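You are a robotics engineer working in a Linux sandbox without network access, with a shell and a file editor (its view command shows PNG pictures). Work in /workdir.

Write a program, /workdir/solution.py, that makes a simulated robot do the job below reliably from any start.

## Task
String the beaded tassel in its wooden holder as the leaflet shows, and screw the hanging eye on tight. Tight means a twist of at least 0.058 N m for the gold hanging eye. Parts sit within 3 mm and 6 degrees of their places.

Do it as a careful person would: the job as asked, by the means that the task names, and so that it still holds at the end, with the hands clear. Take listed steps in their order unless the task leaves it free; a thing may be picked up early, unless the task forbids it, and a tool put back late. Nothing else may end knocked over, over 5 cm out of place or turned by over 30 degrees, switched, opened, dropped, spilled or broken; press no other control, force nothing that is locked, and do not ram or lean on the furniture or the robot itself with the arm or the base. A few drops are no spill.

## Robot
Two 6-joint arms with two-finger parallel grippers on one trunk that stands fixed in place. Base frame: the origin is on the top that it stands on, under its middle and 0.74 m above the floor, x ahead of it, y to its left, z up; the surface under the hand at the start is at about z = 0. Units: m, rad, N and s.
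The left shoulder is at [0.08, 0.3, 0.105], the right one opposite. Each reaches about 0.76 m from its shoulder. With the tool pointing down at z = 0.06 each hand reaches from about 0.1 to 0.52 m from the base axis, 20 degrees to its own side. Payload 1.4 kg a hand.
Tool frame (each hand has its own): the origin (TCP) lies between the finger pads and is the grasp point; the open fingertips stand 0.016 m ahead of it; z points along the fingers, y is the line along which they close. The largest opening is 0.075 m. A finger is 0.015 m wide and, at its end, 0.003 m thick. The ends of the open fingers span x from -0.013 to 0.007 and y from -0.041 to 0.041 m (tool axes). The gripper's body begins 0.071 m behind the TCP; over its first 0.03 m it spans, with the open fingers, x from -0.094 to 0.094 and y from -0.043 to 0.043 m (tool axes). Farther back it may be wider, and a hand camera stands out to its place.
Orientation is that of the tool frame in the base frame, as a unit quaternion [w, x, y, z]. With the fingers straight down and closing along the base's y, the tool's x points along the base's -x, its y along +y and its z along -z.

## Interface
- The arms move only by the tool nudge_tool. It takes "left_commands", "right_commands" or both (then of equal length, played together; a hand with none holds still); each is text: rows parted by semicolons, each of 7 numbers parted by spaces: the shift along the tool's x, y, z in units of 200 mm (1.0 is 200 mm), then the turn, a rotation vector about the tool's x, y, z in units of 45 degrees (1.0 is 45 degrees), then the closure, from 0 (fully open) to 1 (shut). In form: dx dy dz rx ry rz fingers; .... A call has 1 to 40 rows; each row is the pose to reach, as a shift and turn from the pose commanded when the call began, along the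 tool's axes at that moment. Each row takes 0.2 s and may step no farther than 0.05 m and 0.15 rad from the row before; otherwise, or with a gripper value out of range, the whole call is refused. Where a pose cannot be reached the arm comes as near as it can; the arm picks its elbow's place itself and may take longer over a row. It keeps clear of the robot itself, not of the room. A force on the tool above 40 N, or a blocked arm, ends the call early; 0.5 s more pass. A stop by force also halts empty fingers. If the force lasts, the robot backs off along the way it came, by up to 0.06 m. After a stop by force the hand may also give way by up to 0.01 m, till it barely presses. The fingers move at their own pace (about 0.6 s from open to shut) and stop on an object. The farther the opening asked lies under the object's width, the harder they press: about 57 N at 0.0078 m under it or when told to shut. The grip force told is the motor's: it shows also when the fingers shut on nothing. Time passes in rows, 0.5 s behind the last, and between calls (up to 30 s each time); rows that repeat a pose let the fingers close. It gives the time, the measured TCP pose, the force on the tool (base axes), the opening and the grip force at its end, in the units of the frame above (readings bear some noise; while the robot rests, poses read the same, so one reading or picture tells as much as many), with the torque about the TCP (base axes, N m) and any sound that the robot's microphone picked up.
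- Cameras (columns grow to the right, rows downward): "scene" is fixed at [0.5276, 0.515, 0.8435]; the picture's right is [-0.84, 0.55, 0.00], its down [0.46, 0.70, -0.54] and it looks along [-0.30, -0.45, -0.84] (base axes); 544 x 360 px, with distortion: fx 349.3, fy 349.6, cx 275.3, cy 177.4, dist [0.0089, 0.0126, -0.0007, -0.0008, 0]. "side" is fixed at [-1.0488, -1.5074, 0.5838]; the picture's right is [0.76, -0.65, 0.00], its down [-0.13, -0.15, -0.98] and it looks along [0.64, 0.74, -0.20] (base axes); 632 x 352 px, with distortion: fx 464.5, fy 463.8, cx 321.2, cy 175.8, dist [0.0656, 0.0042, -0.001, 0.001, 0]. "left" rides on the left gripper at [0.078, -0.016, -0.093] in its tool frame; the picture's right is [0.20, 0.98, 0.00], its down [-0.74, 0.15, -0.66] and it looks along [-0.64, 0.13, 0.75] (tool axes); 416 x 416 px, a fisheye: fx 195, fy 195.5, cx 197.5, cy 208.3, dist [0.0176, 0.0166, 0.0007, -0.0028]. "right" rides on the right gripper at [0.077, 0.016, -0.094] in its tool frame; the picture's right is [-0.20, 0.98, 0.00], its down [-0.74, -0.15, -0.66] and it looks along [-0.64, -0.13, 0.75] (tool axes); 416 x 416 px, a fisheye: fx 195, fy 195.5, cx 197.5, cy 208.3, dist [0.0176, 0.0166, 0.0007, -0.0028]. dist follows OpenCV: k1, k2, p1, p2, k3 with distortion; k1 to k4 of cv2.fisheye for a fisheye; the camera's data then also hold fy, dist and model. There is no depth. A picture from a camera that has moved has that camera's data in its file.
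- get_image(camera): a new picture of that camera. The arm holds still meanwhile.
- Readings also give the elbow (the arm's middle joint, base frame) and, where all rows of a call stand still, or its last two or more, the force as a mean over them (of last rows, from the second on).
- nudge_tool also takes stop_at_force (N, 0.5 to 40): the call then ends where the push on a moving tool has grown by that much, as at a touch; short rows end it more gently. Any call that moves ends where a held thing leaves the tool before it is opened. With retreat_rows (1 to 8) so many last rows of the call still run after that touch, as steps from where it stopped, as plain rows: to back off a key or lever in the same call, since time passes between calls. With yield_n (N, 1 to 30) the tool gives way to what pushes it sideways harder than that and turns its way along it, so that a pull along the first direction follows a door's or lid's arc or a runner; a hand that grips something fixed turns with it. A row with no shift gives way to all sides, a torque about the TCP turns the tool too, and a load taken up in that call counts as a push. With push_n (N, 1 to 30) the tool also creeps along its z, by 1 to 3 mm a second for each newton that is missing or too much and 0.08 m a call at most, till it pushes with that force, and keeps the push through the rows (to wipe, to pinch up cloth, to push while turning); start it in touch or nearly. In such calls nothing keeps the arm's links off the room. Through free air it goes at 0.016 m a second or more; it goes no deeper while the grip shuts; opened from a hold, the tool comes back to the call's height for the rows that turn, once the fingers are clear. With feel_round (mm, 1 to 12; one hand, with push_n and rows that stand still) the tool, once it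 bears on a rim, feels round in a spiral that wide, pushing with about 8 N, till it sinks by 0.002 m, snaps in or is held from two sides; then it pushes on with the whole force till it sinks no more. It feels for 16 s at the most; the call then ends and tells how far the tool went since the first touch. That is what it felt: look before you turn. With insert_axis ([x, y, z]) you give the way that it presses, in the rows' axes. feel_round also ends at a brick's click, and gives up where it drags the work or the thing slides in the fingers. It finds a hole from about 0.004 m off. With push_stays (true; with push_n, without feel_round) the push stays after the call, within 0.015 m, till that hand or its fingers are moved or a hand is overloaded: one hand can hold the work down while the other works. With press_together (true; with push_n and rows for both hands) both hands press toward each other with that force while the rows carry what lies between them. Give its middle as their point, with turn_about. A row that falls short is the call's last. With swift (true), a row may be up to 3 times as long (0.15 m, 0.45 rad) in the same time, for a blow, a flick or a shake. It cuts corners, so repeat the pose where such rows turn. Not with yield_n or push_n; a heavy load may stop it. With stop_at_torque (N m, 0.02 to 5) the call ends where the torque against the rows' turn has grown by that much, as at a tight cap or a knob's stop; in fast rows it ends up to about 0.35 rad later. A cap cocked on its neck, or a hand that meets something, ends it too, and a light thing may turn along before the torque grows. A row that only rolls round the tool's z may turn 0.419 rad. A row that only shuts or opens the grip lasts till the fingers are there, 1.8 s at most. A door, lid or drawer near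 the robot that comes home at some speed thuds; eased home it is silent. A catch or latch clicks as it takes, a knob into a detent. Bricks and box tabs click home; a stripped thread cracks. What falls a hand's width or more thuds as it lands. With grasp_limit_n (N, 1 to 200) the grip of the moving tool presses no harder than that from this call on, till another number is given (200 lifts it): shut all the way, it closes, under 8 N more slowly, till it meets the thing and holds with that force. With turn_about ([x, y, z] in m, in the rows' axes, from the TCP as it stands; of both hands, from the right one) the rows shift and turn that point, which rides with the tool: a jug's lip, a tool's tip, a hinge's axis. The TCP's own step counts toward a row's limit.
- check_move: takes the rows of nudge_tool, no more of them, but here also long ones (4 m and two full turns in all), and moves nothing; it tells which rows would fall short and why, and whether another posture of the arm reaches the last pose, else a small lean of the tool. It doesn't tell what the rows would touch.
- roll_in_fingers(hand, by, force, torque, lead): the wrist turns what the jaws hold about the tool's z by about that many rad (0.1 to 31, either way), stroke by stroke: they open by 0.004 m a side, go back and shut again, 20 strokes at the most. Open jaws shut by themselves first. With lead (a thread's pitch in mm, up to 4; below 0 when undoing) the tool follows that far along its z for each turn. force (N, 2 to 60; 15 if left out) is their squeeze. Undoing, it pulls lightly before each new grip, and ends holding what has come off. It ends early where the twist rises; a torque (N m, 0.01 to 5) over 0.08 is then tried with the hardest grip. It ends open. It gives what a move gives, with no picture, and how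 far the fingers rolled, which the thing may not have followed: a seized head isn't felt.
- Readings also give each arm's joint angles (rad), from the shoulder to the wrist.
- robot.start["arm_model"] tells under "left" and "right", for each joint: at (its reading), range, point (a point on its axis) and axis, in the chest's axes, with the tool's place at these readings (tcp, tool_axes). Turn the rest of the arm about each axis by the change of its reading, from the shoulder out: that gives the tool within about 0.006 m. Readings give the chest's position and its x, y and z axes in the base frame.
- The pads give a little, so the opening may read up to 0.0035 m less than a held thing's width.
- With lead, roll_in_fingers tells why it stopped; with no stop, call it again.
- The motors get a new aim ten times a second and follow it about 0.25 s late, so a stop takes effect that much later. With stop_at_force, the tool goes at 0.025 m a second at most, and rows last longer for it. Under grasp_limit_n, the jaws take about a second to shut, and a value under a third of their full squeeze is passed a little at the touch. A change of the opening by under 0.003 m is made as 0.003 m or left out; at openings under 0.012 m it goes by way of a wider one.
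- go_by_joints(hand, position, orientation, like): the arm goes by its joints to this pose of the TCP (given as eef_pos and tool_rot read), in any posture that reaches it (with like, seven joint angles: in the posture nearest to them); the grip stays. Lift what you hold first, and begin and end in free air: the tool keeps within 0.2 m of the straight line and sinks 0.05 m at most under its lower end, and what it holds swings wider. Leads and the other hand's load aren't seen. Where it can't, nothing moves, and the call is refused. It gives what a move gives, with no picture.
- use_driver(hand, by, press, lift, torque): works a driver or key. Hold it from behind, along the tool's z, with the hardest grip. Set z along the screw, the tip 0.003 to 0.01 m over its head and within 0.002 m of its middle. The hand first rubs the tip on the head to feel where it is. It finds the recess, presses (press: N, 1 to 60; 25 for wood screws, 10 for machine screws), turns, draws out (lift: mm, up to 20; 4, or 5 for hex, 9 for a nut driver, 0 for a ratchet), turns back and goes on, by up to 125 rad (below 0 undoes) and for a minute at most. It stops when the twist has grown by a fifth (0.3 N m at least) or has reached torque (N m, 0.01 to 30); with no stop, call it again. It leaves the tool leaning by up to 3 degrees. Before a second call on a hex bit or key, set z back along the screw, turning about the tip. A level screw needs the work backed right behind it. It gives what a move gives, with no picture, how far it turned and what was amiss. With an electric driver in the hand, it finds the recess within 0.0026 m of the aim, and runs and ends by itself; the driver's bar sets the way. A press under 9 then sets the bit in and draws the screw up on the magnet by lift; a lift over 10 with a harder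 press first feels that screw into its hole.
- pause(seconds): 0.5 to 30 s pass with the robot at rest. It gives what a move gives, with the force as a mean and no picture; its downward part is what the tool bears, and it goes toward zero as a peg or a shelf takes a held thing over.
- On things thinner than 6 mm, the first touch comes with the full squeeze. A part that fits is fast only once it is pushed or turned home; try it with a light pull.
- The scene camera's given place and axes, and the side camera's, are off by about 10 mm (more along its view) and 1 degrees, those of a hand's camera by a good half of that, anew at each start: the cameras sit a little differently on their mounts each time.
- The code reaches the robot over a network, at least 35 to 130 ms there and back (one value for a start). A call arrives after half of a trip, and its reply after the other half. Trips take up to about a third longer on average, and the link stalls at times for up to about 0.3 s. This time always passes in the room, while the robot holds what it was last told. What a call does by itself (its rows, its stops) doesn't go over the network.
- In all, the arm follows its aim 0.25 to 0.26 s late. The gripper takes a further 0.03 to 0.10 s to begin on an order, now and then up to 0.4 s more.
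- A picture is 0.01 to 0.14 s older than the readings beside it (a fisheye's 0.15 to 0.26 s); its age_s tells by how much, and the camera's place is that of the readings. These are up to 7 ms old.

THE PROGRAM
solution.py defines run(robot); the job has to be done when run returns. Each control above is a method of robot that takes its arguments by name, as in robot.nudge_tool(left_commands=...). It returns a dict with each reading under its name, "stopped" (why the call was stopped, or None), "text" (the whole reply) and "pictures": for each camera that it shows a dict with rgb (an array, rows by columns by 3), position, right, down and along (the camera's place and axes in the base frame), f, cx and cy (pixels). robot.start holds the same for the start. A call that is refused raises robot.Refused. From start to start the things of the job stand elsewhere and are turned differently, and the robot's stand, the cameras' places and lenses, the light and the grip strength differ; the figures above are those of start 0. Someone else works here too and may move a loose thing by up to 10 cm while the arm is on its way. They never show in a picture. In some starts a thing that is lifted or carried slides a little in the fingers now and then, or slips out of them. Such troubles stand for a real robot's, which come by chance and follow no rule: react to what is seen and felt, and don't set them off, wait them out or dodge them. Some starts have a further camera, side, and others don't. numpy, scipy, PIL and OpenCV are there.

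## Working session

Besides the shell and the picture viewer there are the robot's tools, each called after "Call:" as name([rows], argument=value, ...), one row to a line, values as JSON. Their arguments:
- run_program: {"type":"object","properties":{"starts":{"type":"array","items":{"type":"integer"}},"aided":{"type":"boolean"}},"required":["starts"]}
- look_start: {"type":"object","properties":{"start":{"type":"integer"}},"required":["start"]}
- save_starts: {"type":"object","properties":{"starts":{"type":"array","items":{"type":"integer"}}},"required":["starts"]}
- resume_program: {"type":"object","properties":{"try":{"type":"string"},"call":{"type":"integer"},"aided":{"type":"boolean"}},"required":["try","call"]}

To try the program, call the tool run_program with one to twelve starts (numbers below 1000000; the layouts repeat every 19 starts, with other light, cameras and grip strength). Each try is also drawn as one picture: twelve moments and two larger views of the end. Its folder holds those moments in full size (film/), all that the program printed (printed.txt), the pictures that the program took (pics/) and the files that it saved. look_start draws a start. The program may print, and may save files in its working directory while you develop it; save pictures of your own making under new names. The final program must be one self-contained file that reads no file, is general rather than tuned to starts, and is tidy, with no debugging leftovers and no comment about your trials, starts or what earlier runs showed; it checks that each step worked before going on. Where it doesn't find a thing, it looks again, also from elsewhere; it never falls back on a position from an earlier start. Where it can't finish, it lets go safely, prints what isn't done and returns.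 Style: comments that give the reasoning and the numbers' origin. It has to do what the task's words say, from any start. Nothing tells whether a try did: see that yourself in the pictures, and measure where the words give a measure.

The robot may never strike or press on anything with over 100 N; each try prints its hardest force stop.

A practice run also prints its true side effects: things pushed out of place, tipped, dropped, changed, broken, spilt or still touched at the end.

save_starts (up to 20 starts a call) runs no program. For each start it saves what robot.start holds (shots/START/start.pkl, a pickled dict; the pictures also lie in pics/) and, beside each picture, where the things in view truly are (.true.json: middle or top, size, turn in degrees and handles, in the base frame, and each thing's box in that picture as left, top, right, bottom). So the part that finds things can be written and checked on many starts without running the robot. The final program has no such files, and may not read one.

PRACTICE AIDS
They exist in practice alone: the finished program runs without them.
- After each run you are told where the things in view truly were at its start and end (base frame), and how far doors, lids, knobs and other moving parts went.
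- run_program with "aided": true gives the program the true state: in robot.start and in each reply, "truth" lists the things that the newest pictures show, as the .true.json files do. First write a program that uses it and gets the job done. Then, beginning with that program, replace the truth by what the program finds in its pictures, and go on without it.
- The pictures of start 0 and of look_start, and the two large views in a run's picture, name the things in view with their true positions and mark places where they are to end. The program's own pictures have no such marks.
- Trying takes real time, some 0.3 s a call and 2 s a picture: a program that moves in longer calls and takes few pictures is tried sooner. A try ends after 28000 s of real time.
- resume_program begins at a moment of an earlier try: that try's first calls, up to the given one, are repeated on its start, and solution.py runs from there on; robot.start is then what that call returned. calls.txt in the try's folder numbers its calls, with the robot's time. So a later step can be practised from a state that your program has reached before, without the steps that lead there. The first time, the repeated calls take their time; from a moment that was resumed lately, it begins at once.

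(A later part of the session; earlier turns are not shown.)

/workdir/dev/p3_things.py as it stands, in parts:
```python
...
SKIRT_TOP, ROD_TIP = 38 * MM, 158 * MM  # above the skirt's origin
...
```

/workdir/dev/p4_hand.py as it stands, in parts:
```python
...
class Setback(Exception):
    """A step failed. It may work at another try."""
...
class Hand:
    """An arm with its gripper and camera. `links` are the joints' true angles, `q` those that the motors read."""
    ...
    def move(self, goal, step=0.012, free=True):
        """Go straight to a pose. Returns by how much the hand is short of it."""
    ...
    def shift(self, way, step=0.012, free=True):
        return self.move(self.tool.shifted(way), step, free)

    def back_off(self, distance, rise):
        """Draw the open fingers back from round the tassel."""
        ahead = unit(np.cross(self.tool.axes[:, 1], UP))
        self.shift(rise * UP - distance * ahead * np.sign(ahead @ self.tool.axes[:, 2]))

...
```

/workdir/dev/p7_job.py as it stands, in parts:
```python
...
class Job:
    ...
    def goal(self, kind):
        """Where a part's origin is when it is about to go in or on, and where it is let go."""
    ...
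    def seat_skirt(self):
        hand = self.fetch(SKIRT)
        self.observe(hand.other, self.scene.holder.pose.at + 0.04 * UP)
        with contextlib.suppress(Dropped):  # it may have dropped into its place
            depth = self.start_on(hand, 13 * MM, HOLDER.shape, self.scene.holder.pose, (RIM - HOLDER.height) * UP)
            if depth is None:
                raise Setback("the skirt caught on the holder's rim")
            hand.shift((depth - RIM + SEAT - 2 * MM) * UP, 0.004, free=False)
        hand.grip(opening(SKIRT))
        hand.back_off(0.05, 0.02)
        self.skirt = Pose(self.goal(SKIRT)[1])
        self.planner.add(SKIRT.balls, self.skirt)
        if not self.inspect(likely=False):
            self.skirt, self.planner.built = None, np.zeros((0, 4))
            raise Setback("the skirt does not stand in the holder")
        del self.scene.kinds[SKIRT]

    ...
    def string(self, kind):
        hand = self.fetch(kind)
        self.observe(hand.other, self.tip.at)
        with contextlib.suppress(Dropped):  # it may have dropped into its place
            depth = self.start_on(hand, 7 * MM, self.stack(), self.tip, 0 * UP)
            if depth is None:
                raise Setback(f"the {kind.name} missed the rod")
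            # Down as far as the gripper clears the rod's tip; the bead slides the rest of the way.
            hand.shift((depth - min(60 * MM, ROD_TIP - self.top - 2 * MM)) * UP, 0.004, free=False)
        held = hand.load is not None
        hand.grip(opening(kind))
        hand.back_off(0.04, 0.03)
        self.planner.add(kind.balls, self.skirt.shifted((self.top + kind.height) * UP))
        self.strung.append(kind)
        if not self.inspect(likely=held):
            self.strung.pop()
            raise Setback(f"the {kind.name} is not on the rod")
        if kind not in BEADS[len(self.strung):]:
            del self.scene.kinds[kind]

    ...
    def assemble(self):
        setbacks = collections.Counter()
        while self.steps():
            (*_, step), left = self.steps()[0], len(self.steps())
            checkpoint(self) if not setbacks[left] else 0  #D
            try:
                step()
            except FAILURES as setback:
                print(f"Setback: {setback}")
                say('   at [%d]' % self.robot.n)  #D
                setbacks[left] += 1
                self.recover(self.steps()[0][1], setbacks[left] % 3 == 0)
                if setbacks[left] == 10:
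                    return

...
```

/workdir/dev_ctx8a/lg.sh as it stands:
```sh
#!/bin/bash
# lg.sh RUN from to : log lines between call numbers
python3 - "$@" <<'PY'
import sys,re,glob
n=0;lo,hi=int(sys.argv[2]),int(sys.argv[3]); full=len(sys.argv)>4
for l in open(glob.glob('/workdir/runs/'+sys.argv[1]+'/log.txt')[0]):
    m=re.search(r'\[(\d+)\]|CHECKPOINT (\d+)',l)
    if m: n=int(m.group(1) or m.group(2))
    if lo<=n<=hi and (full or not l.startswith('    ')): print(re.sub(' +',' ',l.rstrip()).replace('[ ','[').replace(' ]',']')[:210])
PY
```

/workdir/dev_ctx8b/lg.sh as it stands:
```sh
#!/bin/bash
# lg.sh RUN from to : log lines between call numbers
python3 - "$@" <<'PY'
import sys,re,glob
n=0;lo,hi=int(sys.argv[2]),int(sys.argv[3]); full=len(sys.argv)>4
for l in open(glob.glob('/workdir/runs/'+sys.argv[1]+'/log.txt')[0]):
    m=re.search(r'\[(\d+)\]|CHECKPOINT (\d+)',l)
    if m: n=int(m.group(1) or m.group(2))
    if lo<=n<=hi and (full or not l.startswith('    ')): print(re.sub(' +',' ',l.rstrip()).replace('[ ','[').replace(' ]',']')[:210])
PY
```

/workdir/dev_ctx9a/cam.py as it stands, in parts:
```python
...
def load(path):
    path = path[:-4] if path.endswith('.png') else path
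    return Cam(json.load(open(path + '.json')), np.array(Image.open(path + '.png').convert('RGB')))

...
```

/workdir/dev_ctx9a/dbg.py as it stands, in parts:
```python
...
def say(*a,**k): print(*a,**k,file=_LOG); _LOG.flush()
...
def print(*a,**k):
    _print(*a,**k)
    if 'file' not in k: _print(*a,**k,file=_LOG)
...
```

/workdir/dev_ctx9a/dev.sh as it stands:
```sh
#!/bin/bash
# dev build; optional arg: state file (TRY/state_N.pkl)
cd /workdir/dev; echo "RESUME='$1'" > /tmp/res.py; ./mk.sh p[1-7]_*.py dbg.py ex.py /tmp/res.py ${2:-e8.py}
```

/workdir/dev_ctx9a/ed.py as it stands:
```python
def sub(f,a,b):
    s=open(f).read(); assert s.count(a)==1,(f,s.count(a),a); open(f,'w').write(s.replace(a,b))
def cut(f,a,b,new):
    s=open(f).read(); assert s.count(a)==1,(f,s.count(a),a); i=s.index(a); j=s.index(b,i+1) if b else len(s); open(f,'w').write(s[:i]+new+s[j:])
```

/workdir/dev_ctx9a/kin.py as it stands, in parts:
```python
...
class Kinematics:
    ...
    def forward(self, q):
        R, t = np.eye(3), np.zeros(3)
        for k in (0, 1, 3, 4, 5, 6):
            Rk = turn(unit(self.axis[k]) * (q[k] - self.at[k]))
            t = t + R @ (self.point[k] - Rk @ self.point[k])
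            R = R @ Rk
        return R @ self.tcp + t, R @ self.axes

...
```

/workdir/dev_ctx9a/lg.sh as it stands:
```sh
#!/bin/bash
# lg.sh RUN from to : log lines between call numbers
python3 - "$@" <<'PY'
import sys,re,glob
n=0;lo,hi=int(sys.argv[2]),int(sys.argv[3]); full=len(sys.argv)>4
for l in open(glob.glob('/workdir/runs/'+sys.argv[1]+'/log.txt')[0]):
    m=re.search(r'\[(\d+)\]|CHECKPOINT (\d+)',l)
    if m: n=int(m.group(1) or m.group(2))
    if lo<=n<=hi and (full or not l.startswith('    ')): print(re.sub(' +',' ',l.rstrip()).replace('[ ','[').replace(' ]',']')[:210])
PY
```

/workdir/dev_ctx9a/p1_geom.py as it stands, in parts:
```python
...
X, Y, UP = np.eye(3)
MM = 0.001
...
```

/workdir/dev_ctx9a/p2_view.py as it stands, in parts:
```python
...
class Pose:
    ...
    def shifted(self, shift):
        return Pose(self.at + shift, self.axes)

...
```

```bash
cd /workdir/dev; ./lg.sh 058_start47 0 240 | sed 's/TRUE/T/' | cut -c1-165 | grep -v "^ way\|^ load\|inspect" | head -50; cat t_keys.py; PYTHONPATH=.:$PYTHONPATH python3 t_keys.py 058 | head
```

```text
 inserted [-0.7 0.1 2.7] [3.61 -5.07 6.15]
Setback: the left arm stopped: it fell short
 at [39]
 inserted [-1.2 -0.5 3.9] [0.86 0.54 -5.13]
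Setback: the gold spacer ring missed the rod
 at [83]
 inserted [-0.2 1.5 2.5] [3.01 -5.59 6.62]
Setback: the left arm stopped: it fell short
 at [133]
 relay [0.28 0.1 0.01] -40.0 0.39950291862285847
gold spacer ring left cost 0.09 heading -40 lean -10 [280. 100. 11.65] lying
 examined upright [277.69 100.27 4.5] 0.847884597142999 T [0.278, 0.096, 0.008] tilt 156 yaw -151.0
gold spacer ring right cost 0.14 heading 60 lean 25 [277.69 100.27 4.5]
 seen-map [-0.32 -0.18 0.] miss [0.33 1.34 0.93] [0.7 2.7 -1.2] gap 22.4
 inserted [1.5 1.5 1.5] [-0.65 -0.1 11.18]
 inserted [1.5 1.1 2.2] [-0.41 0.15 7.84]
import pickle,glob,sys,re,collections
for f in sorted(glob.glob('/workdir/runs/%s*/log.pkl'%sys.argv[1])):
    d=pickle.load(open(f,'rb')); out=[]
    for m in d['moves']:
        for k in m:
            if not re.match(r'(left|right)_|n$|name|stopped|time|chest|(left|right) joints allow',k): out.append((m['n'],k,str(m[k])[:60]))
    if out: print(f.split('/')[-2],out[:6],len(out))
```

```bash
cd /workdir/dev; head -12 ../runs/058_start47/log.txt | sed 's/  */ /g; s/\[ /[/g' | cut -c1-190; cat > t_x.py <<'EOF'
from dv import *
import re
S={}
for f in sorted(glob.glob('/workdir/runs/05[0268]_*/log.txt')):
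    kind=None
    for l in open(f):
        m=re.match(r'(\w[\w ]+?) (left|right) cost ([\d.]+) heading (-?\d+) lean (-?\d+)',l)
        if m: kind=m.group(1); ly='lying' in l or 'INV' in l
        m=re.match(r'   load \[(\d+)\] ([\d.]+)/([\d.]+)',l)
        if m and kind: S.setdefault((kind,ly),[]).append((float(m.group(2)),f.split('/')[-2][1:],m.group(1)))
for k,v in sorted(S.items()): v.sort(); print(k,len(v),'med %.2f'%v[len(v)//2][0],v[:4])
M=[]
for f in sorted(glob.glob('/workdir/runs/05[026]_*/log.pkl')):
    d=pickle.load(open(f,'rb')); rb=types.SimpleNamespace(start=d['start']); H={h:Hand(rb,h) for h in('left','right')}
    for e in d['drives']:
        if e['load'] and not e['free'] and 'eye' not in e['load']:
            a=H[e['hand']].arm; p0,p1,g=(a.forward(x)[0] for x in(e['l0'],e['l1'],e['path'][-1]))
            if g[2]<p0[2]-0.005 and g[2]>0.06: M.append((round((p1-g)[2]/MM,1),round((p0-g)[2]/MM),e['load'][-6:],f.split('/')[-2][1:],e['n']))
M.sort(reverse=True); print(len(M),M[:14],np.percentile([m[0] for m in M],[5,50,95]))
EOF
PYTHONPATH=.:$PYTHONPATH python3 t_x.py | sed 's/np.float64//g'
```

```text
CHECKPOINT 385 t=503
gold spacer ring left cost 32.04 heading 47 lean -10 [313.99 -79.94 11.65] lying 
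 seen-map [-0.73 3.16 0. ] miss [-1.16 0.62 -5.1 ] [1.4 -1.1 1.1] gap 22.2
 load [19] 0.27/0.61 [-0.55 1.74 0.66] gap 0.0 TRUE [0.31, -0.075, 0.051] tilt 153 yaw -83.0 expected [311.21 -73.33 54.46]
 load [23] 0.55/0.63 [-3.93 4.56 -2.95] gap 0.0 TRUE [0.27, -0.103, 0.225] tilt 113 yaw -148.0 expected [272.99 -97.3 222.46]
 [28] l load 0.56/0.74 [-4.07 -1.36 20.33] fixed 0.73/0.83 [271.12 -97.69 205.4 ] d [-3.81 6.38 -13.23]
 fingers 0.79/1.00 [0.29 -2.13 -0.27] [29] r load 0.54/0.45 [-7.93 0.26 11.46] fixed 0.88/1.00 [272.87 -98.3 203.25] d [0.42 -0.21 -20.4 ]
 way [-2.3 3.69 -12.01] slid [0.35 -1.46 3.34] TRUE [0.269, -0.103, 0.225] tilt 113 yaw -148.0
 [32] l load 0.53/0.76 [-4.02 -1.64 20.39] fixed 0.77/0.88 [271.71 -98.16 205.2 ] d [-0.63 2.3 -7.21]
 fingers 0.70/1.00 [0.92 -2.18 -1.22] [33] r load 0.62/0.45 [-8.51 0.98 10.76] fixed 0.88/1.00 [273.08 -98.23 202.98] d [2.22 -4.71 -14.46]
 way [0.34 0.3 -6.21] slid [0.07 -1.57 3.86] TRUE [0.266, -0.099, 0.218] tilt 113 yaw -148.0
 [35] l load 0.69/0.69 [1.51 -1.42 9.44] fixed 0.77/0.92 [275.02 -101.48 204.86] d [7.2 -9.48 9.98]
('black bead', False) 46 med 1.00 [(0.28, '56_start40', '467'), (0.54, '56_start43', '514'), (0.81, '50_start34', '350'), (0.83, '56_start45', '603')]
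('black bead', True) 2 med 0.96 [(0.81, '56_start40', '528'), (0.96, '56_start40', '532')]
('gold bell cap', False) 52 med 0.98 [(0.12, '56_start40', '90'), (0.13, '56_start41', '103'), (0.24, '56_start46', '126'), (0.34, '56_start50', '157')]
('gold bell cap', True) 17 med 0.88 [(0.45, '56_start47', '111'), (0.59, '56_start47', '163'), (0.61, '56_start41', '139'), (0.75, '56_start41', '201')]
('gold hanging eye', False) 6 med 0.97 [(0.81, '52_start109', '450'), (0.88, '52_start109', '446'), (0.92, '56_start40', '600'), (0.97, '56_start40', '604')]
('gold hanging eye', True) 51 med 1.00 [(0.75, '56_start45', '689'), (0.81, '50_start38', '384'), (0.82, '50_start30', '421'), (0.85, '56_start43', '584')]
('gold spacer ring', False) 100 med 1.00 [(0.19, '56_start46', '427'), (0.35, '56_start43', '294'), (0.71, '56_start43', '363'), (0.73, '56_start50', '476')]
('gold spacer ring', True) 4 med 0.58 [(0.27, '58_start47', '19'), (0.55, '58_start47', '23'), (0.58, '58_start47', '52'), (0.64, '58_start47', '96')]
('green bead', False) 53 med 0.87 [(0.23, '56_start40', '256'), (0.25, '56_start45', '358'), (0.51, '50_start39', '227'), (0.59, '50_start25', '216')]
('green bead', True) 6 med 0.94 [(0.85, '56_start41', '400'), (0.85, '56_start45', '420'), (0.86, '56_start41', '374'), (0.94, '56_start45', '395')]
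('red cord mould', False) 51 med 0.80 [(0.0, '56_start42', '187'), (0.17, '56_start49', '254'), (0.51, '50_start33', '139'), (0.53, '52_start102', '134')]
('red cord mould', True) 4 med 0.85 [(0.76, '56_start46', '299'), (0.81, '56_start46', '260'), (0.85, '56_start46', '233'), (0.98, '56_start46', '256')]
('red tassel skirt', False) 46 med 0.89 [(0.71, '56_start44', '52'), (0.75, '50_start32', '47'), (0.75, '56_start43', '47'), (0.76, '50_start24', '46')]
('red tassel skirt', True) 5 med 0.77 [(0.72, '56_start50', '67'), (0.73, '56_start50', '118'), (0.77, '56_start50', '71'), (0.8, '56_start46', '69')]
('white bead', False) 51 med 0.76 [(0.39, '52_start109', '332'), (0.39, '56_start49', '492'), (0.42, '50_start38', '295'), (0.43, '50_start38', '291')]
366 [((12.0), 14, 'e bead', '56_start49', 525), ((11.2), 18, 'e bead', '56_start41', 617), ((9.7), 18, ' mould', '56_start46', 283), ((8.7), 13, 'k bead', '56_start40', 545), ((7.5), 23, ' skirt', '56_start50', 102), ((4.1), 47, 'n bead', '56_start41', 414), ((3.7), 21, ' skirt', '50_start30', 63), ((3.1), 24, ' skirt', '56_start41', 74), ((3.0), 23, ' skirt', '50_start32', 80), ((3.0), 21, ' skirt', '52_start102', 66), ((2.9), 19, 'k bead', '56_start40', 542), ((2.8), 23, ' skirt', '50_start39', 69), ((2.7), 22, ' skirt', '56_start40', 62), ((2.7), 21, ' skirt', '50_start31', 68)] [-2.1  -0.1   2.35]
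```

```bash
cd /workdir/dev; cat > /tmp/e.py <<'EOF'
from ed import *
sub('p4_hand.py', '''    def back_off(self, distance, rise):''', '''    def sink(self, distance):
        """Go down a stretch at a time, so as not to press hard on what is in the way. Returns whether it got there:
        unhindered, the hand ends within 4 mm of each goal."""
        start, depths = self.tool, np.linspace(0, distance, int(abs(distance) / (16 * MM)) + 2)[1:]
        return all(self.move(start.shifted(-depth * UP), 0.004, free=False)[2] > -7 * MM for depth in depths)

    def back_off(self, distance, rise):''')
sub('p7_job.py', '''            if depth is None:
                raise Setback(f"the {kind.name} missed the rod")
            # Down as far as the gripper clears the rod's tip; the bead slides the rest of the way.
            hand.shift((depth - min(60 * MM, ROD_TIP - self.top - 2 * MM)) * UP, 0.004, free=False)
''', '''            # Down as far as the gripper clears the rod's tip; the bead slides the rest of the way.
            if depth is None or not hand.sink(min(60 * MM, ROD_TIP - self.top - 2 * MM) - depth):
                raise Setback(f"the {kind.name} missed the rod")
''')
EOF
PYTHONPATH=.:$PYTHONPATH python3 /tmp/e.py; ./mkfinal.sh; cd ..; rm -rf dev_ctx9b; cp -r dev dev_ctx9b
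```

```text
1899 lines 99952 chars
UNDEFINED set()
```

Call:
run_program(starts=[112,113,114,115,116,117,118,119,120,121,122,123])

```text
start 112: the program ran to its end; ended at 935 s after 751 calls; force stops 0; side effects: none; picture: runs/059_start112/film.png
truly, at the start (base frame, m): red tassel skirt middle [0.247, 0.072, 0.099], turned 12.0 degrees; gold bell cap middle [0.294, -0.35, 0.008], turned 93.0 degrees; red cord mould middle [0.431, -0.044, 0.012], turned -147.0 degrees; gold spacer ring middle [0.403, -0.103, 0.005], turned 135.0 degrees; green bead middle [0.232, -0.065, 0.011], turned -161.0 degrees; gold spacer ring middle [0.292, 0.229, 0.005], turned 9.0 degrees; white bead middle [0.239, -0.237, 0.009], turned 126.0 degrees; black bead middle [0.327, 0.076, 0.008], turned 101.0 degrees; gold hanging eye middle [0.141, -0.175, 0.009], turned -162.0 degrees; beaded tassel leaflet middle [0.595, 0.024, 0.133], turned -83.0 degrees
truly, at the end (base frame, m): red tassel skirt middle [0.317, -0.05, 0.107], turned 2.0 degrees; gold bell cap middle [0.318, -0.05, 0.094], turned 137.0 degrees; red cord mould middle [0.317, -0.05, 0.114], turned -137.0 degrees; gold spacer ring middle [0.317, -0.05, 0.13], turned 165.0 degrees; green bead middle [0.317, -0.049, 0.145], turned -127.0 degrees; gold spacer ring middle [0.317, -0.049, 0.16], turned -11.0 degrees; white bead middle [0.317, -0.049, 0.174], turned 168.0 degrees; black bead middle [0.317, -0.049, 0.19], turned 10.0 degrees; gold hanging eye middle [0.317, -0.05, 0.214], turned 89.0 degrees
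The tassel is strung and its eye is tight.

start 113: the program ran to its end; ended at 1030 s after 827 calls; force stops 0; side effects: none; picture: runs/059_start113/film.png
truly, at the start (base frame, m): red tassel skirt middle [0.196, 0.058, 0.099], turned 40.0 degrees; gold bell cap middle [0.403, 0.172, 0.008], turned -121.0 degrees; red cord mould middle [0.204, 0.126, 0.012], turned -99.0 degrees; gold spacer ring middle [0.341, -0.108, 0.005], turned -110.0 degrees; green bead middle [0.146, 0.227, 0.011], turned -124.0 degrees; gold spacer ring middle [0.376, 0.275, 0.005], turned -113.0 degrees; white bead middle [0.367, -0.236, 0.009], turned -154.0 degrees; black bead middle [0.422, 0.042, 0.008], turned -1.0 degrees; gold hanging eye middle [0.194, -0.078, 0.009], turned 67.0 degrees; beaded tassel leaflet middle [0.574, -0.065, 0.133], turned -84.0 degrees
truly, at the end (base frame, m): red tassel skirt middle [0.317, 0.049, 0.107], turned 62.0 degrees; gold bell cap middle [0.317, 0.049, 0.094], turned -140.0 degrees; red cord mould middle [0.317, 0.049, 0.114], turned -89.0 degrees; gold spacer ring middle [0.317, 0.049, 0.16], turned -92.0 degrees; green bead middle [0.317, 0.049, 0.145], turned -135.0 degrees; gold spacer ring middle [0.317, 0.049, 0.13], turned -151.0 degrees; white bead middle [0.317, 0.049, 0.174], turned -110.0 degrees; black bead middle [0.317, 0.049, 0.19], turned 5.0 degrees; gold hanging eye middle [0.317, 0.049, 0.214], turned -15.0 degrees; beaded tassel leaflet middle [0.574, -0.065, 0.133], turned -84.0 degrees
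Setback: the green bead missed the rod
The tassel is strung and its eye is tight.

start 114: the program ran to its end; ended at 876 s after 671 calls; force stops 0; side effects: none; picture: runs/059_start114/film.png
truly, at the start (base frame, m): red tassel skirt middle [0.459, 0.392, 0.099], turned 91.0 degrees; gold bell cap middle [0.211, -0.203, 0.008], turned -31.0 degrees; red cord mould middle [0.362, -0.237, 0.012], turned 18.0 degrees; gold spacer ring middle [0.289, -0.17, 0.005], turned 154.0 degrees; green bead middle [0.315, -0.117, 0.011], turned 65.0 degrees; gold spacer ring middle [0.381, 0.145, 0.005], turned -40.0 degrees; white bead middle [0.269, 0.218, 0.009], turned -179.0 degrees; black bead middle [0.388, 0.2, 0.008], turned 169.0 degrees; gold hanging eye middle [0.21, 0.034, 0.009], turned 117.0 degrees; beaded tassel leaflet middle [0.624, 0.159, 0.133], turned -92.0 degrees
truly, at the end (base frame, m): red tassel skirt middle [0.318, 0.049, 0.107], turned 47.0 degrees; gold bell cap middle [0.318, 0.05, 0.094], turned 4.0 degrees; red cord mould middle [0.317, 0.049, 0.114], turned 66.0 degrees; gold spacer ring middle [0.317, 0.049, 0.13], turned 178.0 degrees; green bead middle [0.317, 0.049, 0.145], turned 92.0 degrees; gold spacer ring middle [0.317, 0.049, 0.16], turned -58.0 degrees; white bead middle [0.317, 0.049, 0.174], turned 164.0 degrees; black bead middle [0.317, 0.049, 0.19], turned 114.0 degrees; gold hanging eye middle [0.318, 0.05, 0.214], turned 93.0 degrees; beaded tassel leaflet middle [0.624, 0.159, 0.133], turned -92.0 degrees
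The tassel is strung and its eye is tight.

start 115: the program ran to its end; ended at 954 s after 718 calls; force stops 0; side effects: none; picture: runs/059_start115/film.png
truly, at the start (base frame, m): red tassel skirt middle [0.204, 0.149, 0.099], turned 77.0 degrees; gold bell cap middle [0.464, 0.253, 0.008], turned -82.0 degrees; red cord mould middle [0.218, -0.098, 0.012], turned 6.0 degrees; gold spacer ring middle [0.31, 0.288, 0.005], turned 31.0 degrees; green bead middle [0.396, 0.053, 0.011], turned -106.0 degrees; gold spacer ring middle [0.351, 0.47, 0.005], turned -4.0 degrees; white bead middle [0.305, -0.039, 0.009], turned -142.0 degrees; black bead middle [0.361, 0.337, 0.008], turned 24.0 degrees; gold hanging eye middle [0.369, -0.096, 0.009], turned 115.0 degrees; beaded tassel leaflet middle [0.621, 0.148, 0.133], turned -85.0 degrees
truly, at the end (base frame, m): red tassel skirt middle [0.317, 0.149, 0.107], turned 91.0 degrees; gold bell cap middle [0.317, 0.149, 0.094], turned -101.0 degrees; red cord mould middle [0.317, 0.148, 0.114], turned 34.0 degrees; gold spacer ring middle [0.317, 0.149, 0.13], turned -14.0 degrees; green bead middle [0.317, 0.148, 0.145], turned -111.0 degrees; gold spacer ring middle [0.317, 0.148, 0.16], turned -80.0 degrees; white bead middle [0.317, 0.148, 0.174], turned -112.0 degrees; black bead middle [0.317, 0.148, 0.19], turned 158.0 degrees; gold hanging eye middle [0.317, 0.149, 0.214], turned 80.0 degrees; beaded tassel leaflet middle [0.621, 0.148, 0.133], turned -85.0 degrees
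The tassel is strung and its eye is tight.

start 116: the program ran to its end; ended at 1004 s after 809 calls; force stops 0; side effects: none; picture: runs/059_start116/film.png
truly, at the start (base frame, m): red tassel skirt middle [0.184, -0.166, 0.099], turned -102.0 degrees; gold bell cap middle [0.36, 0.017, 0.008], turned -75.0 degrees; red cord mould middle [0.355, -0.077, 0.012], turned -47.0 degrees; gold spacer ring middle [0.167, -0.007, 0.005], turned -70.0 degrees; green bead middle [0.196, 0.201, 0.011], turned 154.0 degrees; gold spacer ring middle [0.335, 0.122, 0.005], turned 23.0 degrees; white bead middle [0.342, -0.143, 0.009], turned 173.0 degrees; black bead middle [0.419, 0.229, 0.008], turned 168.0 degrees; gold hanging eye middle [0.165, -0.075, 0.009], turned 6.0 degrees; beaded tassel leaflet middle [0.528, -0.027, 0.133], turned -93.0 degrees
truly, at the end (base frame, m): red tassel skirt middle [0.267, 0.0, 0.107], turned -88.0 degrees; gold bell cap middle [0.267, 0.001, 0.094], turned -57.0 degrees; red cord mould middle [0.267, 0.0, 0.114], turned -27.0 degrees; gold spacer ring middle [0.267, -0.001, 0.16], turned -83.0 degrees; green bead middle [0.268, 0.0, 0.145], turned 132.0 degrees; gold spacer ring middle [0.268, 0.0, 0.13], turned 7.0 degrees; white bead middle [0.267, -0.001, 0.174], turned -155.0 degrees; black bead middle [0.267, -0.001, 0.19], turned 123.0 degrees; gold hanging eye middle [0.267, 0.0, 0.214], turned -43.0 degrees; beaded tassel leaflet middle [0.528, -0.027, 0.133], turned -93.0 degrees
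Setback: the black bead missed the rod
The tassel is strung and its eye is tight.

start 117: the program ran to its end; ended at 1052 s after 728 calls; force stops 0; side effects: none; picture: runs/059_start117/film.png
truly, at the start (base frame, m): red tassel skirt middle [0.234, 0.039, 0.099], turned -72.0 degrees; gold bell cap middle [0.318, 0.077, 0.008], turned -23.0 degrees; red cord mould middle [0.467, 0.021, 0.012], turned 167.0 degrees; gold spacer ring middle [0.363, -0.305, 0.005], turned 135.0 degrees; green bead middle [0.291, -0.216, 0.011], turned 116.0 degrees; gold spacer ring middle [0.141, 0.104, 0.005], turned -139.0 degrees; white bead middle [0.248, -0.113, 0.009], turned 59.0 degrees; black bead middle [0.176, 0.16, 0.008], turned 9.0 degrees; gold hanging eye middle [0.403, -0.189, 0.009], turned -119.0 degrees; beaded tassel leaflet middle [0.648, -0.071, 0.133], turned -91.0 degrees
truly, at the end (base frame, m): red tassel skirt middle [0.317, -0.05, 0.107], turned -91.0 degrees; gold bell cap middle [0.317, -0.05, 0.094], turned -27.0 degrees; red cord mould middle [0.318, -0.05, 0.114], turned 157.0 degrees; gold spacer ring middle [0.318, -0.05, 0.16], turned 168.0 degrees; green bead middle [0.318, -0.05, 0.145], turned 141.0 degrees; gold spacer ring middle [0.318, -0.05, 0.13], turned -174.0 degrees; white bead middle [0.318, -0.049, 0.174], turned 63.0 degrees; black bead middle [0.318, -0.049, 0.19], turned -30.0 degrees; gold hanging eye middle [0.317, -0.05, 0.214], turned 150.0 degrees
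Setback: the gold hanging eye slipped out of the right hand
The tassel is strung and its eye is tight.

start 118: the program ran to its end; ended at 932 s after 696 calls; force stops 0; side effects: none; picture: runs/059_start118/film.png
truly, at the start (base frame, m): red tassel skirt middle [0.437, -0.162, 0.099], turned 138.0 degrees; gold bell cap middle [0.254, 0.146, 0.008], turned 66.0 degrees; red cord mould middle [0.15, -0.049, 0.012], turned 171.0 degrees; gold spacer ring middle [0.393, -0.301, 0.005], turned -31.0 degrees; green bead middle [0.313, 0.254, 0.011], turned 133.0 degrees; gold spacer ring middle [0.333, 0.17, 0.005], turned 31.0 degrees; white bead middle [0.366, -0.24, 0.009], turned -1.0 degrees; black bead middle [0.178, 0.258, 0.008], turned -153.0 degrees; gold hanging eye middle [0.398, -0.094, 0.009], turned -76.0 degrees; beaded tassel leaflet middle [0.646, -0.051, 0.133], turned -90.0 degrees
truly, at the end (base frame, m): red tassel skirt middle [0.317, 0.0, 0.107], turned 174.0 degrees; gold bell cap middle [0.318, 0.0, 0.094], turned 68.0 degrees; red cord mould middle [0.318, 0.0, 0.114], turned 152.0 degrees; gold spacer ring middle [0.318, 0.0, 0.13], turned 25.0 degrees; green bead middle [0.318, 0.0, 0.145], turned 96.0 degrees; gold spacer ring middle [0.318, 0.0, 0.16], turned 33.0 degrees; white bead middle [0.318, 0.0, 0.174], turned 43.0 degrees; black bead middle [0.317, 0.0, 0.19], turned -173.0 degrees; gold hanging eye middle [0.318, 0.0, 0.214], turned -17.0 degrees
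Setback: the eye missed the rod's end
The tassel is strung and its eye is tight.

start 119: the program ran to its end; ended at 945 s after 684 calls; force stops 0; side effects: none; picture: runs/059_start119/film.png
truly, at the start (base frame, m): red tassel skirt middle [0.399, 0.217, 0.099], turned 129.0 degrees; gold bell cap middle [0.371, -0.137, 0.008], turned -166.0 degrees; red cord mould middle [0.093, -0.154, 0.012], turned -34.0 degrees; gold spacer ring middle [0.238, -0.272, 0.005], turned -168.0 degrees; green bead middle [0.249, -0.06, 0.011], turned 8.0 degrees; gold spacer ring middle [0.232, 0.112, 0.005], turned -47.0 degrees; white bead middle [0.24, -0.134, 0.009], turned -167.0 degrees; black bead middle [0.503, 0.339, 0.008], turned 63.0 degrees; gold hanging eye middle [0.414, 0.003, 0.009], turned 170.0 degrees; beaded tassel leaflet middle [0.603, 0.041, 0.133], turned -102.0 degrees
truly, at the end (base frame, m): red tassel skirt middle [0.317, 0.049, 0.107], turned 92.0 degrees; gold bell cap middle [0.316, 0.049, 0.094], turned -130.0 degrees; red cord mould middle [0.316, 0.049, 0.114], turned -40.0 degrees; gold spacer ring middle [0.317, 0.048, 0.13], turned -117.0 degrees; green bead middle [0.317, 0.049, 0.145], turned 20.0 degrees; gold spacer ring middle [0.316, 0.049, 0.16], turned -50.0 degrees; white bead middle [0.317, 0.048, 0.174], turned -136.0 degrees; black bead middle [0.317, 0.048, 0.19], turned 14.0 degrees; gold hanging eye middle [0.317, 0.049, 0.214], turned 66.0 degrees
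The tassel is strung and its eye is tight.

start 120: the program ran to its end; ended at 1039 s after 813 calls; force stops 0; side effects: none; picture: runs/059_start120/film.png
truly, at the start (base frame, m): red tassel skirt middle [0.368, -0.008, 0.099], turned 8.0 degrees; gold bell cap middle [0.088, 0.069, 0.008], turned -179.0 degrees; red cord mould middle [0.326, -0.122, 0.012], turned 7.0 degrees; gold spacer ring middle [0.247, 0.178, 0.005], turned -180.0 degrees; green bead middle [0.401, 0.125, 0.011], turned 27.0 degrees; gold spacer ring middle [0.432, 0.438, 0.005], turned 158.0 degrees; white bead middle [0.484, -0.02, 0.009], turned 43.0 degrees; black bead middle [0.263, 0.073, 0.008], turned -79.0 degrees; gold hanging eye middle [0.178, -0.162, 0.009], turned 66.0 degrees; beaded tassel leaflet middle [0.582, 0.284, 0.133], turned -88.0 degrees
truly, at the end (base frame, m): red tassel skirt middle [0.317, 0.149, 0.107], turned 43.0 degrees; gold bell cap middle [0.317, 0.15, 0.094], turned -107.0 degrees; red cord mould middle [0.317, 0.15, 0.114], turned 36.0 degrees; gold spacer ring middle [0.317, 0.15, 0.13], turned 178.0 degrees; green bead middle [0.317, 0.15, 0.145], turned -9.0 degrees; gold spacer ring middle [0.317, 0.15, 0.16], turned 110.0 degrees; white bead middle [0.317, 0.15, 0.174], turned 57.0 degrees; black bead middle [0.317, 0.15, 0.19], turned -38.0 degrees; gold hanging eye middle [0.317, 0.15, 0.214], turned 92.0 degrees; beaded tassel leaflet middle [0.582, 0.284, 0.133], turned -88.0 degrees
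Setback: the gold bell cap missed the rod
Setback: the white bead does not come to rest over its place
  r = _umath_linalg.det(a, signature=signature)
Setback: SVD did not converge
The tassel is strung and its eye is tight.

start 121: the program ran to its end; ended at 1170 s after 928 calls; force stops 0; side effects: none; picture: runs/059_start121/film.png
truly, at the start (base frame, m): red tassel skirt middle [0.23, -0.105, 0.099], turned -152.0 degrees; gold bell cap middle [0.315, -0.356, 0.008], turned -17.0 degrees; red cord mould middle [0.177, -0.232, 0.012], turned 102.0 degrees; gold spacer ring middle [0.08, -0.005, 0.005], turned 126.0 degrees; green bead middle [0.276, 0.205, 0.011], turned 73.0 degrees; gold spacer ring middle [0.155, -0.02, 0.005], turned -76.0 degrees; white bead middle [0.429, -0.096, 0.009], turned -9.0 degrees; black bead middle [0.482, 0.258, 0.008], turned 174.0 degrees; gold hanging eye middle [0.27, -0.217, 0.009], turned 93.0 degrees; beaded tassel leaflet middle [0.598, -0.037, 0.133], turned -91.0 degrees
truly, at the end (base frame, m): red tassel skirt middle [0.267, 0.0, 0.107], turned 96.0 degrees; gold bell cap middle [0.268, 0.0, 0.094], turned 59.0 degrees; red cord mould middle [0.268, 0.001, 0.114], turned 128.0 degrees; gold spacer ring middle [0.267, 0.001, 0.16], turned -124.0 degrees; green bead middle [0.267, 0.001, 0.145], turned 47.0 degrees; gold spacer ring middle [0.267, 0.0, 0.13], turned -91.0 degrees; white bead middle [0.267, 0.001, 0.174], turned 25.0 degrees; black bead middle [0.267, 0.001, 0.19], turned 132.0 degrees; gold hanging eye middle [0.267, 0.0, 0.214], turned 57.0 degrees
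The tassel is strung and its eye is tight.

start 122: the program ran to its end; ended at 1219 s after 975 calls; force stops 0; side effects: none; picture: runs/059_start122/film.png
truly, at the start (base frame, m): red tassel skirt middle [0.299, 0.393, 0.099], turned 120.0 degrees; gold bell cap middle [0.238, 0.279, 0.008], turned -16.0 degrees; red cord mould middle [0.303, 0.29, 0.012], turned -121.0 degrees; gold spacer ring middle [0.237, 0.036, 0.005], turned 97.0 degrees; green bead middle [0.393, 0.342, 0.011], turned 144.0 degrees; gold spacer ring middle [0.282, 0.454, 0.005], turned 69.0 degrees; white bead middle [0.107, 0.18, 0.009], turned -49.0 degrees; black bead middle [0.393, 0.063, 0.008], turned -9.0 degrees; gold hanging eye middle [0.321, 0.012, 0.009], turned -57.0 degrees; beaded tassel leaflet middle [0.579, 0.09, 0.133], turned -95.0 degrees
truly, at the end (base frame, m): red tassel skirt middle [0.316, 0.15, 0.107], turned 69.0 degrees; gold bell cap middle [0.316, 0.149, 0.094], turned -64.0 degrees; red cord mould middle [0.316, 0.149, 0.114], turned -143.0 degrees; gold spacer ring middle [0.316, 0.149, 0.16], turned 127.0 degrees; green bead middle [0.316, 0.15, 0.145], turned 104.0 degrees; gold spacer ring middle [0.316, 0.149, 0.13], turned -8.0 degrees; white bead middle [0.316, 0.15, 0.174], turned -129.0 degrees; black bead middle [0.316, 0.15, 0.19], turned -8.0 degrees; gold hanging eye middle [0.316, 0.15, 0.218], turned 4.0 degrees; beaded tassel leaflet middle [0.579, 0.09, 0.133], turned -95.0 degrees
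Setback: the white bead missed the rod
Setback: there is no way to the eye
Setback: there is no way to the eye
Setback: no hand can hold the skirt
Setback: no hand can hold the skirt
Setback: there is no way to the eye
Setback: no hand can hold the skirt
Setback: there is no way to the eye
Setback: no hand can hold the skirt
Setback: no hand can hold the skirt
Setback: there is no way to the eye
Not done: tightening the eye.

start 123: the program ran to its end; ended at 1016 s after 721 calls; force stops 0; side effects: none; picture: runs/059_start123/film.png
truly, at the start (base frame, m): red tassel skirt middle [0.336, 0.253, 0.099], turned 128.0 degrees; gold bell cap middle [0.423, -0.055, 0.008], turned -23.0 degrees; red cord mould middle [0.121, -0.052, 0.012], turned 97.0 degrees; gold spacer ring middle [0.335, -0.007, 0.005], turned -27.0 degrees; green bead middle [0.348, -0.176, 0.011], turned 125.0 degrees; gold spacer ring middle [0.279, 0.138, 0.005], turned -160.0 degrees; white bead middle [0.342, -0.238, 0.009], turned 113.0 degrees; black bead middle [0.207, 0.02, 0.008], turned 28.0 degrees; gold hanging eye middle [0.291, -0.244, 0.009], turned -55.0 degrees; beaded tassel leaflet middle [0.58, -0.117, 0.133], turned -85.0 degrees
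truly, at the end (base frame, m): red tassel skirt middle [0.267, -0.101, 0.107], turned 90.0 degrees; gold bell cap middle [0.266, -0.101, 0.094], turned -18.0 degrees; red cord mould middle [0.266, -0.101, 0.114], turned 72.0 degrees; gold spacer ring middle [0.266, -0.101, 0.13], turned -27.0 degrees; green bead middle [0.266, -0.101, 0.145], turned 153.0 degrees; gold spacer ring middle [0.266, -0.101, 0.16], turned -170.0 degrees; white bead middle [0.266, -0.101, 0.174], turned 154.0 degrees; black bead middle [0.266, -0.101, 0.19], turned 11.0 degrees; gold hanging eye middle [0.267, -0.101, 0.214], turned -33.0 degrees; beaded tassel leaflet middle [0.58, -0.117, 0.133], turned -85.0 degrees
The tassel is strung and its eye is tight.
```

```bash
cd /workdir; cp solution.py solution_059.py.bak; for s in 122 120; do echo == $s; awk '{printf "%s", ($4=="get_image"?"I":$4=="check_move"?"c":$4=="nudge_tool"?"n":"G"); if (NR%100==0) printf "  <- %d t=%s\n", $1, $2}' runs/059_start$s/calls.txt | sed -n '1,8p'; echo; done
```

```text
== 122
nnnnnInInInInInInnInInInInInIncnccnIcnnnnnIccnInccnIInnnIInnnnIInnnnIInIInnnIIccncnccnIcnnnnnnnIccnI  <- 100 t=156.5
nccnIInnnIInIInnnnnIIccncnccnIcnnnnIccnInccnIInnnIInIInnnnnIIccncnccnIcnnnnIccnInccnIInnnIInIInnnnnI  <- 200 t=275.1
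IccncnccnIcnnnnnIccnInccnIInnnnIInIInnnnnIIccncnccnIcnnnnnIccnInccnIInnIInIInnnnnIIccncccccccncccccc  <- 300 t=380.2
ccccccccnccnIccncnccnIcnccnIccccncccccnccnIccnnccnInccnInccnInccnInccnIccncnccnIccnnccnIccnnccnInccn  <- 400 t=512.5
InccnInccnInccnIccncccnccnInccnnInccnInccnInccnInccnInccnInccnInccnInccnInccnnccnInccnInccnInccnInnc  <- 500 t=644.1
cnInccnInccnInccnInccnInccnInccnInccnInccnInccnInccnInccnIccccnccccnccnIcnnnnnIccnInccnIInnIInIIGnGn  <- 600 t=765.6
nIccnccnInccnIInnnIInIInnnnIIccncnccnIcnnnnnIccnInccnIInnnIInIInnnIIccncnccnIcnccnInccnnIccnnccnIncc  <- 700 t=886.8
nInccnInccnIccncnccnIcnnnnnIccnInccnIInnnnnIInIInIInnnIIccnnccnnInInInnnnInncGnnIGnnccnInInnnnInInIn  <- 800 t=1019.8

== 120
nnnnnInInInInInInnInInInInInIncnccnccnIcnnnnnIccnInccnIInnnnIInIInnnIIccncnccnIcnccnIcnGGnGGnGGnnnnn  <- 100 t=156.8
IccnInccnIInnnnnIInnnnIInnnnIInnnnIInIIGnGnnIccnccnInccnIInnnnIInnnnIInnnnIInnIInIInnnnnnIIccncnccnI  <- 200 t=249.8
cnnnnnIccnInccnIInIInIInnnnnnIIccncnccnIcnnnnnnIccnInccnIInnnnnIInnIInIInnnnnIIccncnccnIcnnnnnnIccnI  <- 300 t=359.7
nccnIInnIInnIInnIInIInnnnnIIccncnccnIcnnnnnIccnInccnIInnnnnIInnnIInIInnnnnIIccncnccnIcnnnnnnnnIccnIn  <- 400 t=461.2
ccnIInnnnnIInnnIInnnnIInIInnIInnnnIInnIInnnnGnGnnIccnccnInccnIInnnIInIInnnnIIccncnccnIcnnnnnIccnIncc  <- 500 t=550.2
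nIInnnIInnIInIInnnIIccncnccnIcnnnnIccnInccnIInnIInnnIInIInIInnnIIccnnccnInInnInnGnnIGnncnccnccnInInI  <- 600 t=661.4
nInInnnccnnInInInInInnnnnnInnnnnnnnInnnnnnnnInnnnnnnInnnnnnInnnnnnnnInnnnnnnnInnnnnnnnInnnnnnnInnnnn  <- 700 t=829.8
nnnInnnnnnInnnnnInnnnnnInnnnnnInnnnnnInnnnnnInnnnnnnnInnnnnInnnnnnInnnnnnnnInnnnnInnnnInnnnnInnnnnnn  <- 800 t=1020.9
```

View /workdir/runs/059_start122/film.png

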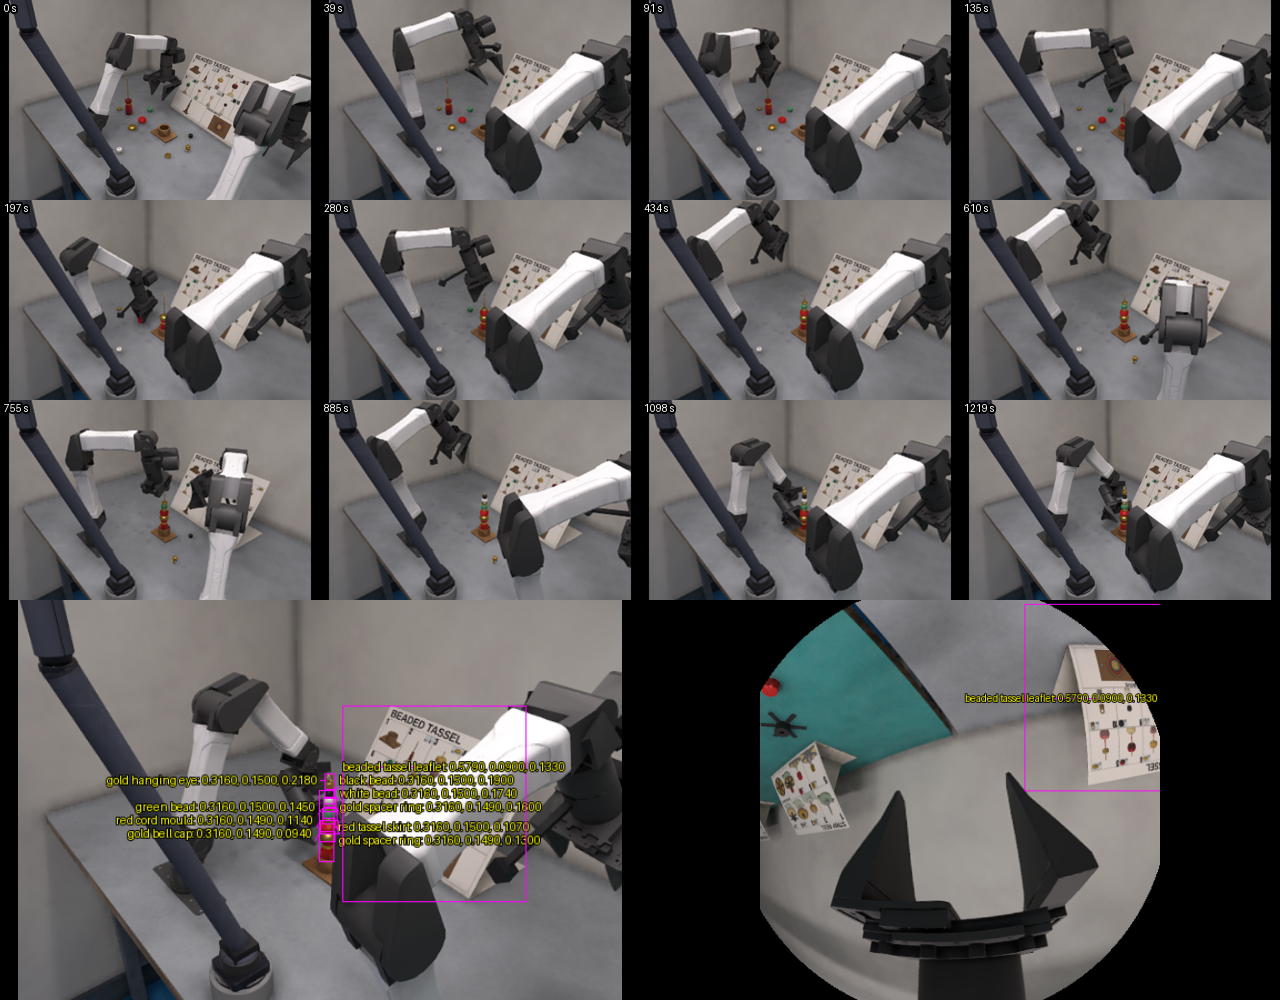

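```bash
cd /workdir/dev; python3 - <<'EOF'
from ed import *
sub('p7_job.py', "                say('   at [%d]' % self.robot.n)  #D\n", "                say('   at [%d]' % self.robot.n, '' if isinstance(setback, Setback) else __import__('traceback').format_exc())  #D\n")
sub('p4_hand.py', "        start, depths = self.tool,", "        say('   sink %.0f' % (distance / MM))  #D\n        start, depths = self.tool,")
EOF
./dev.sh
```

```text
(no output)
```

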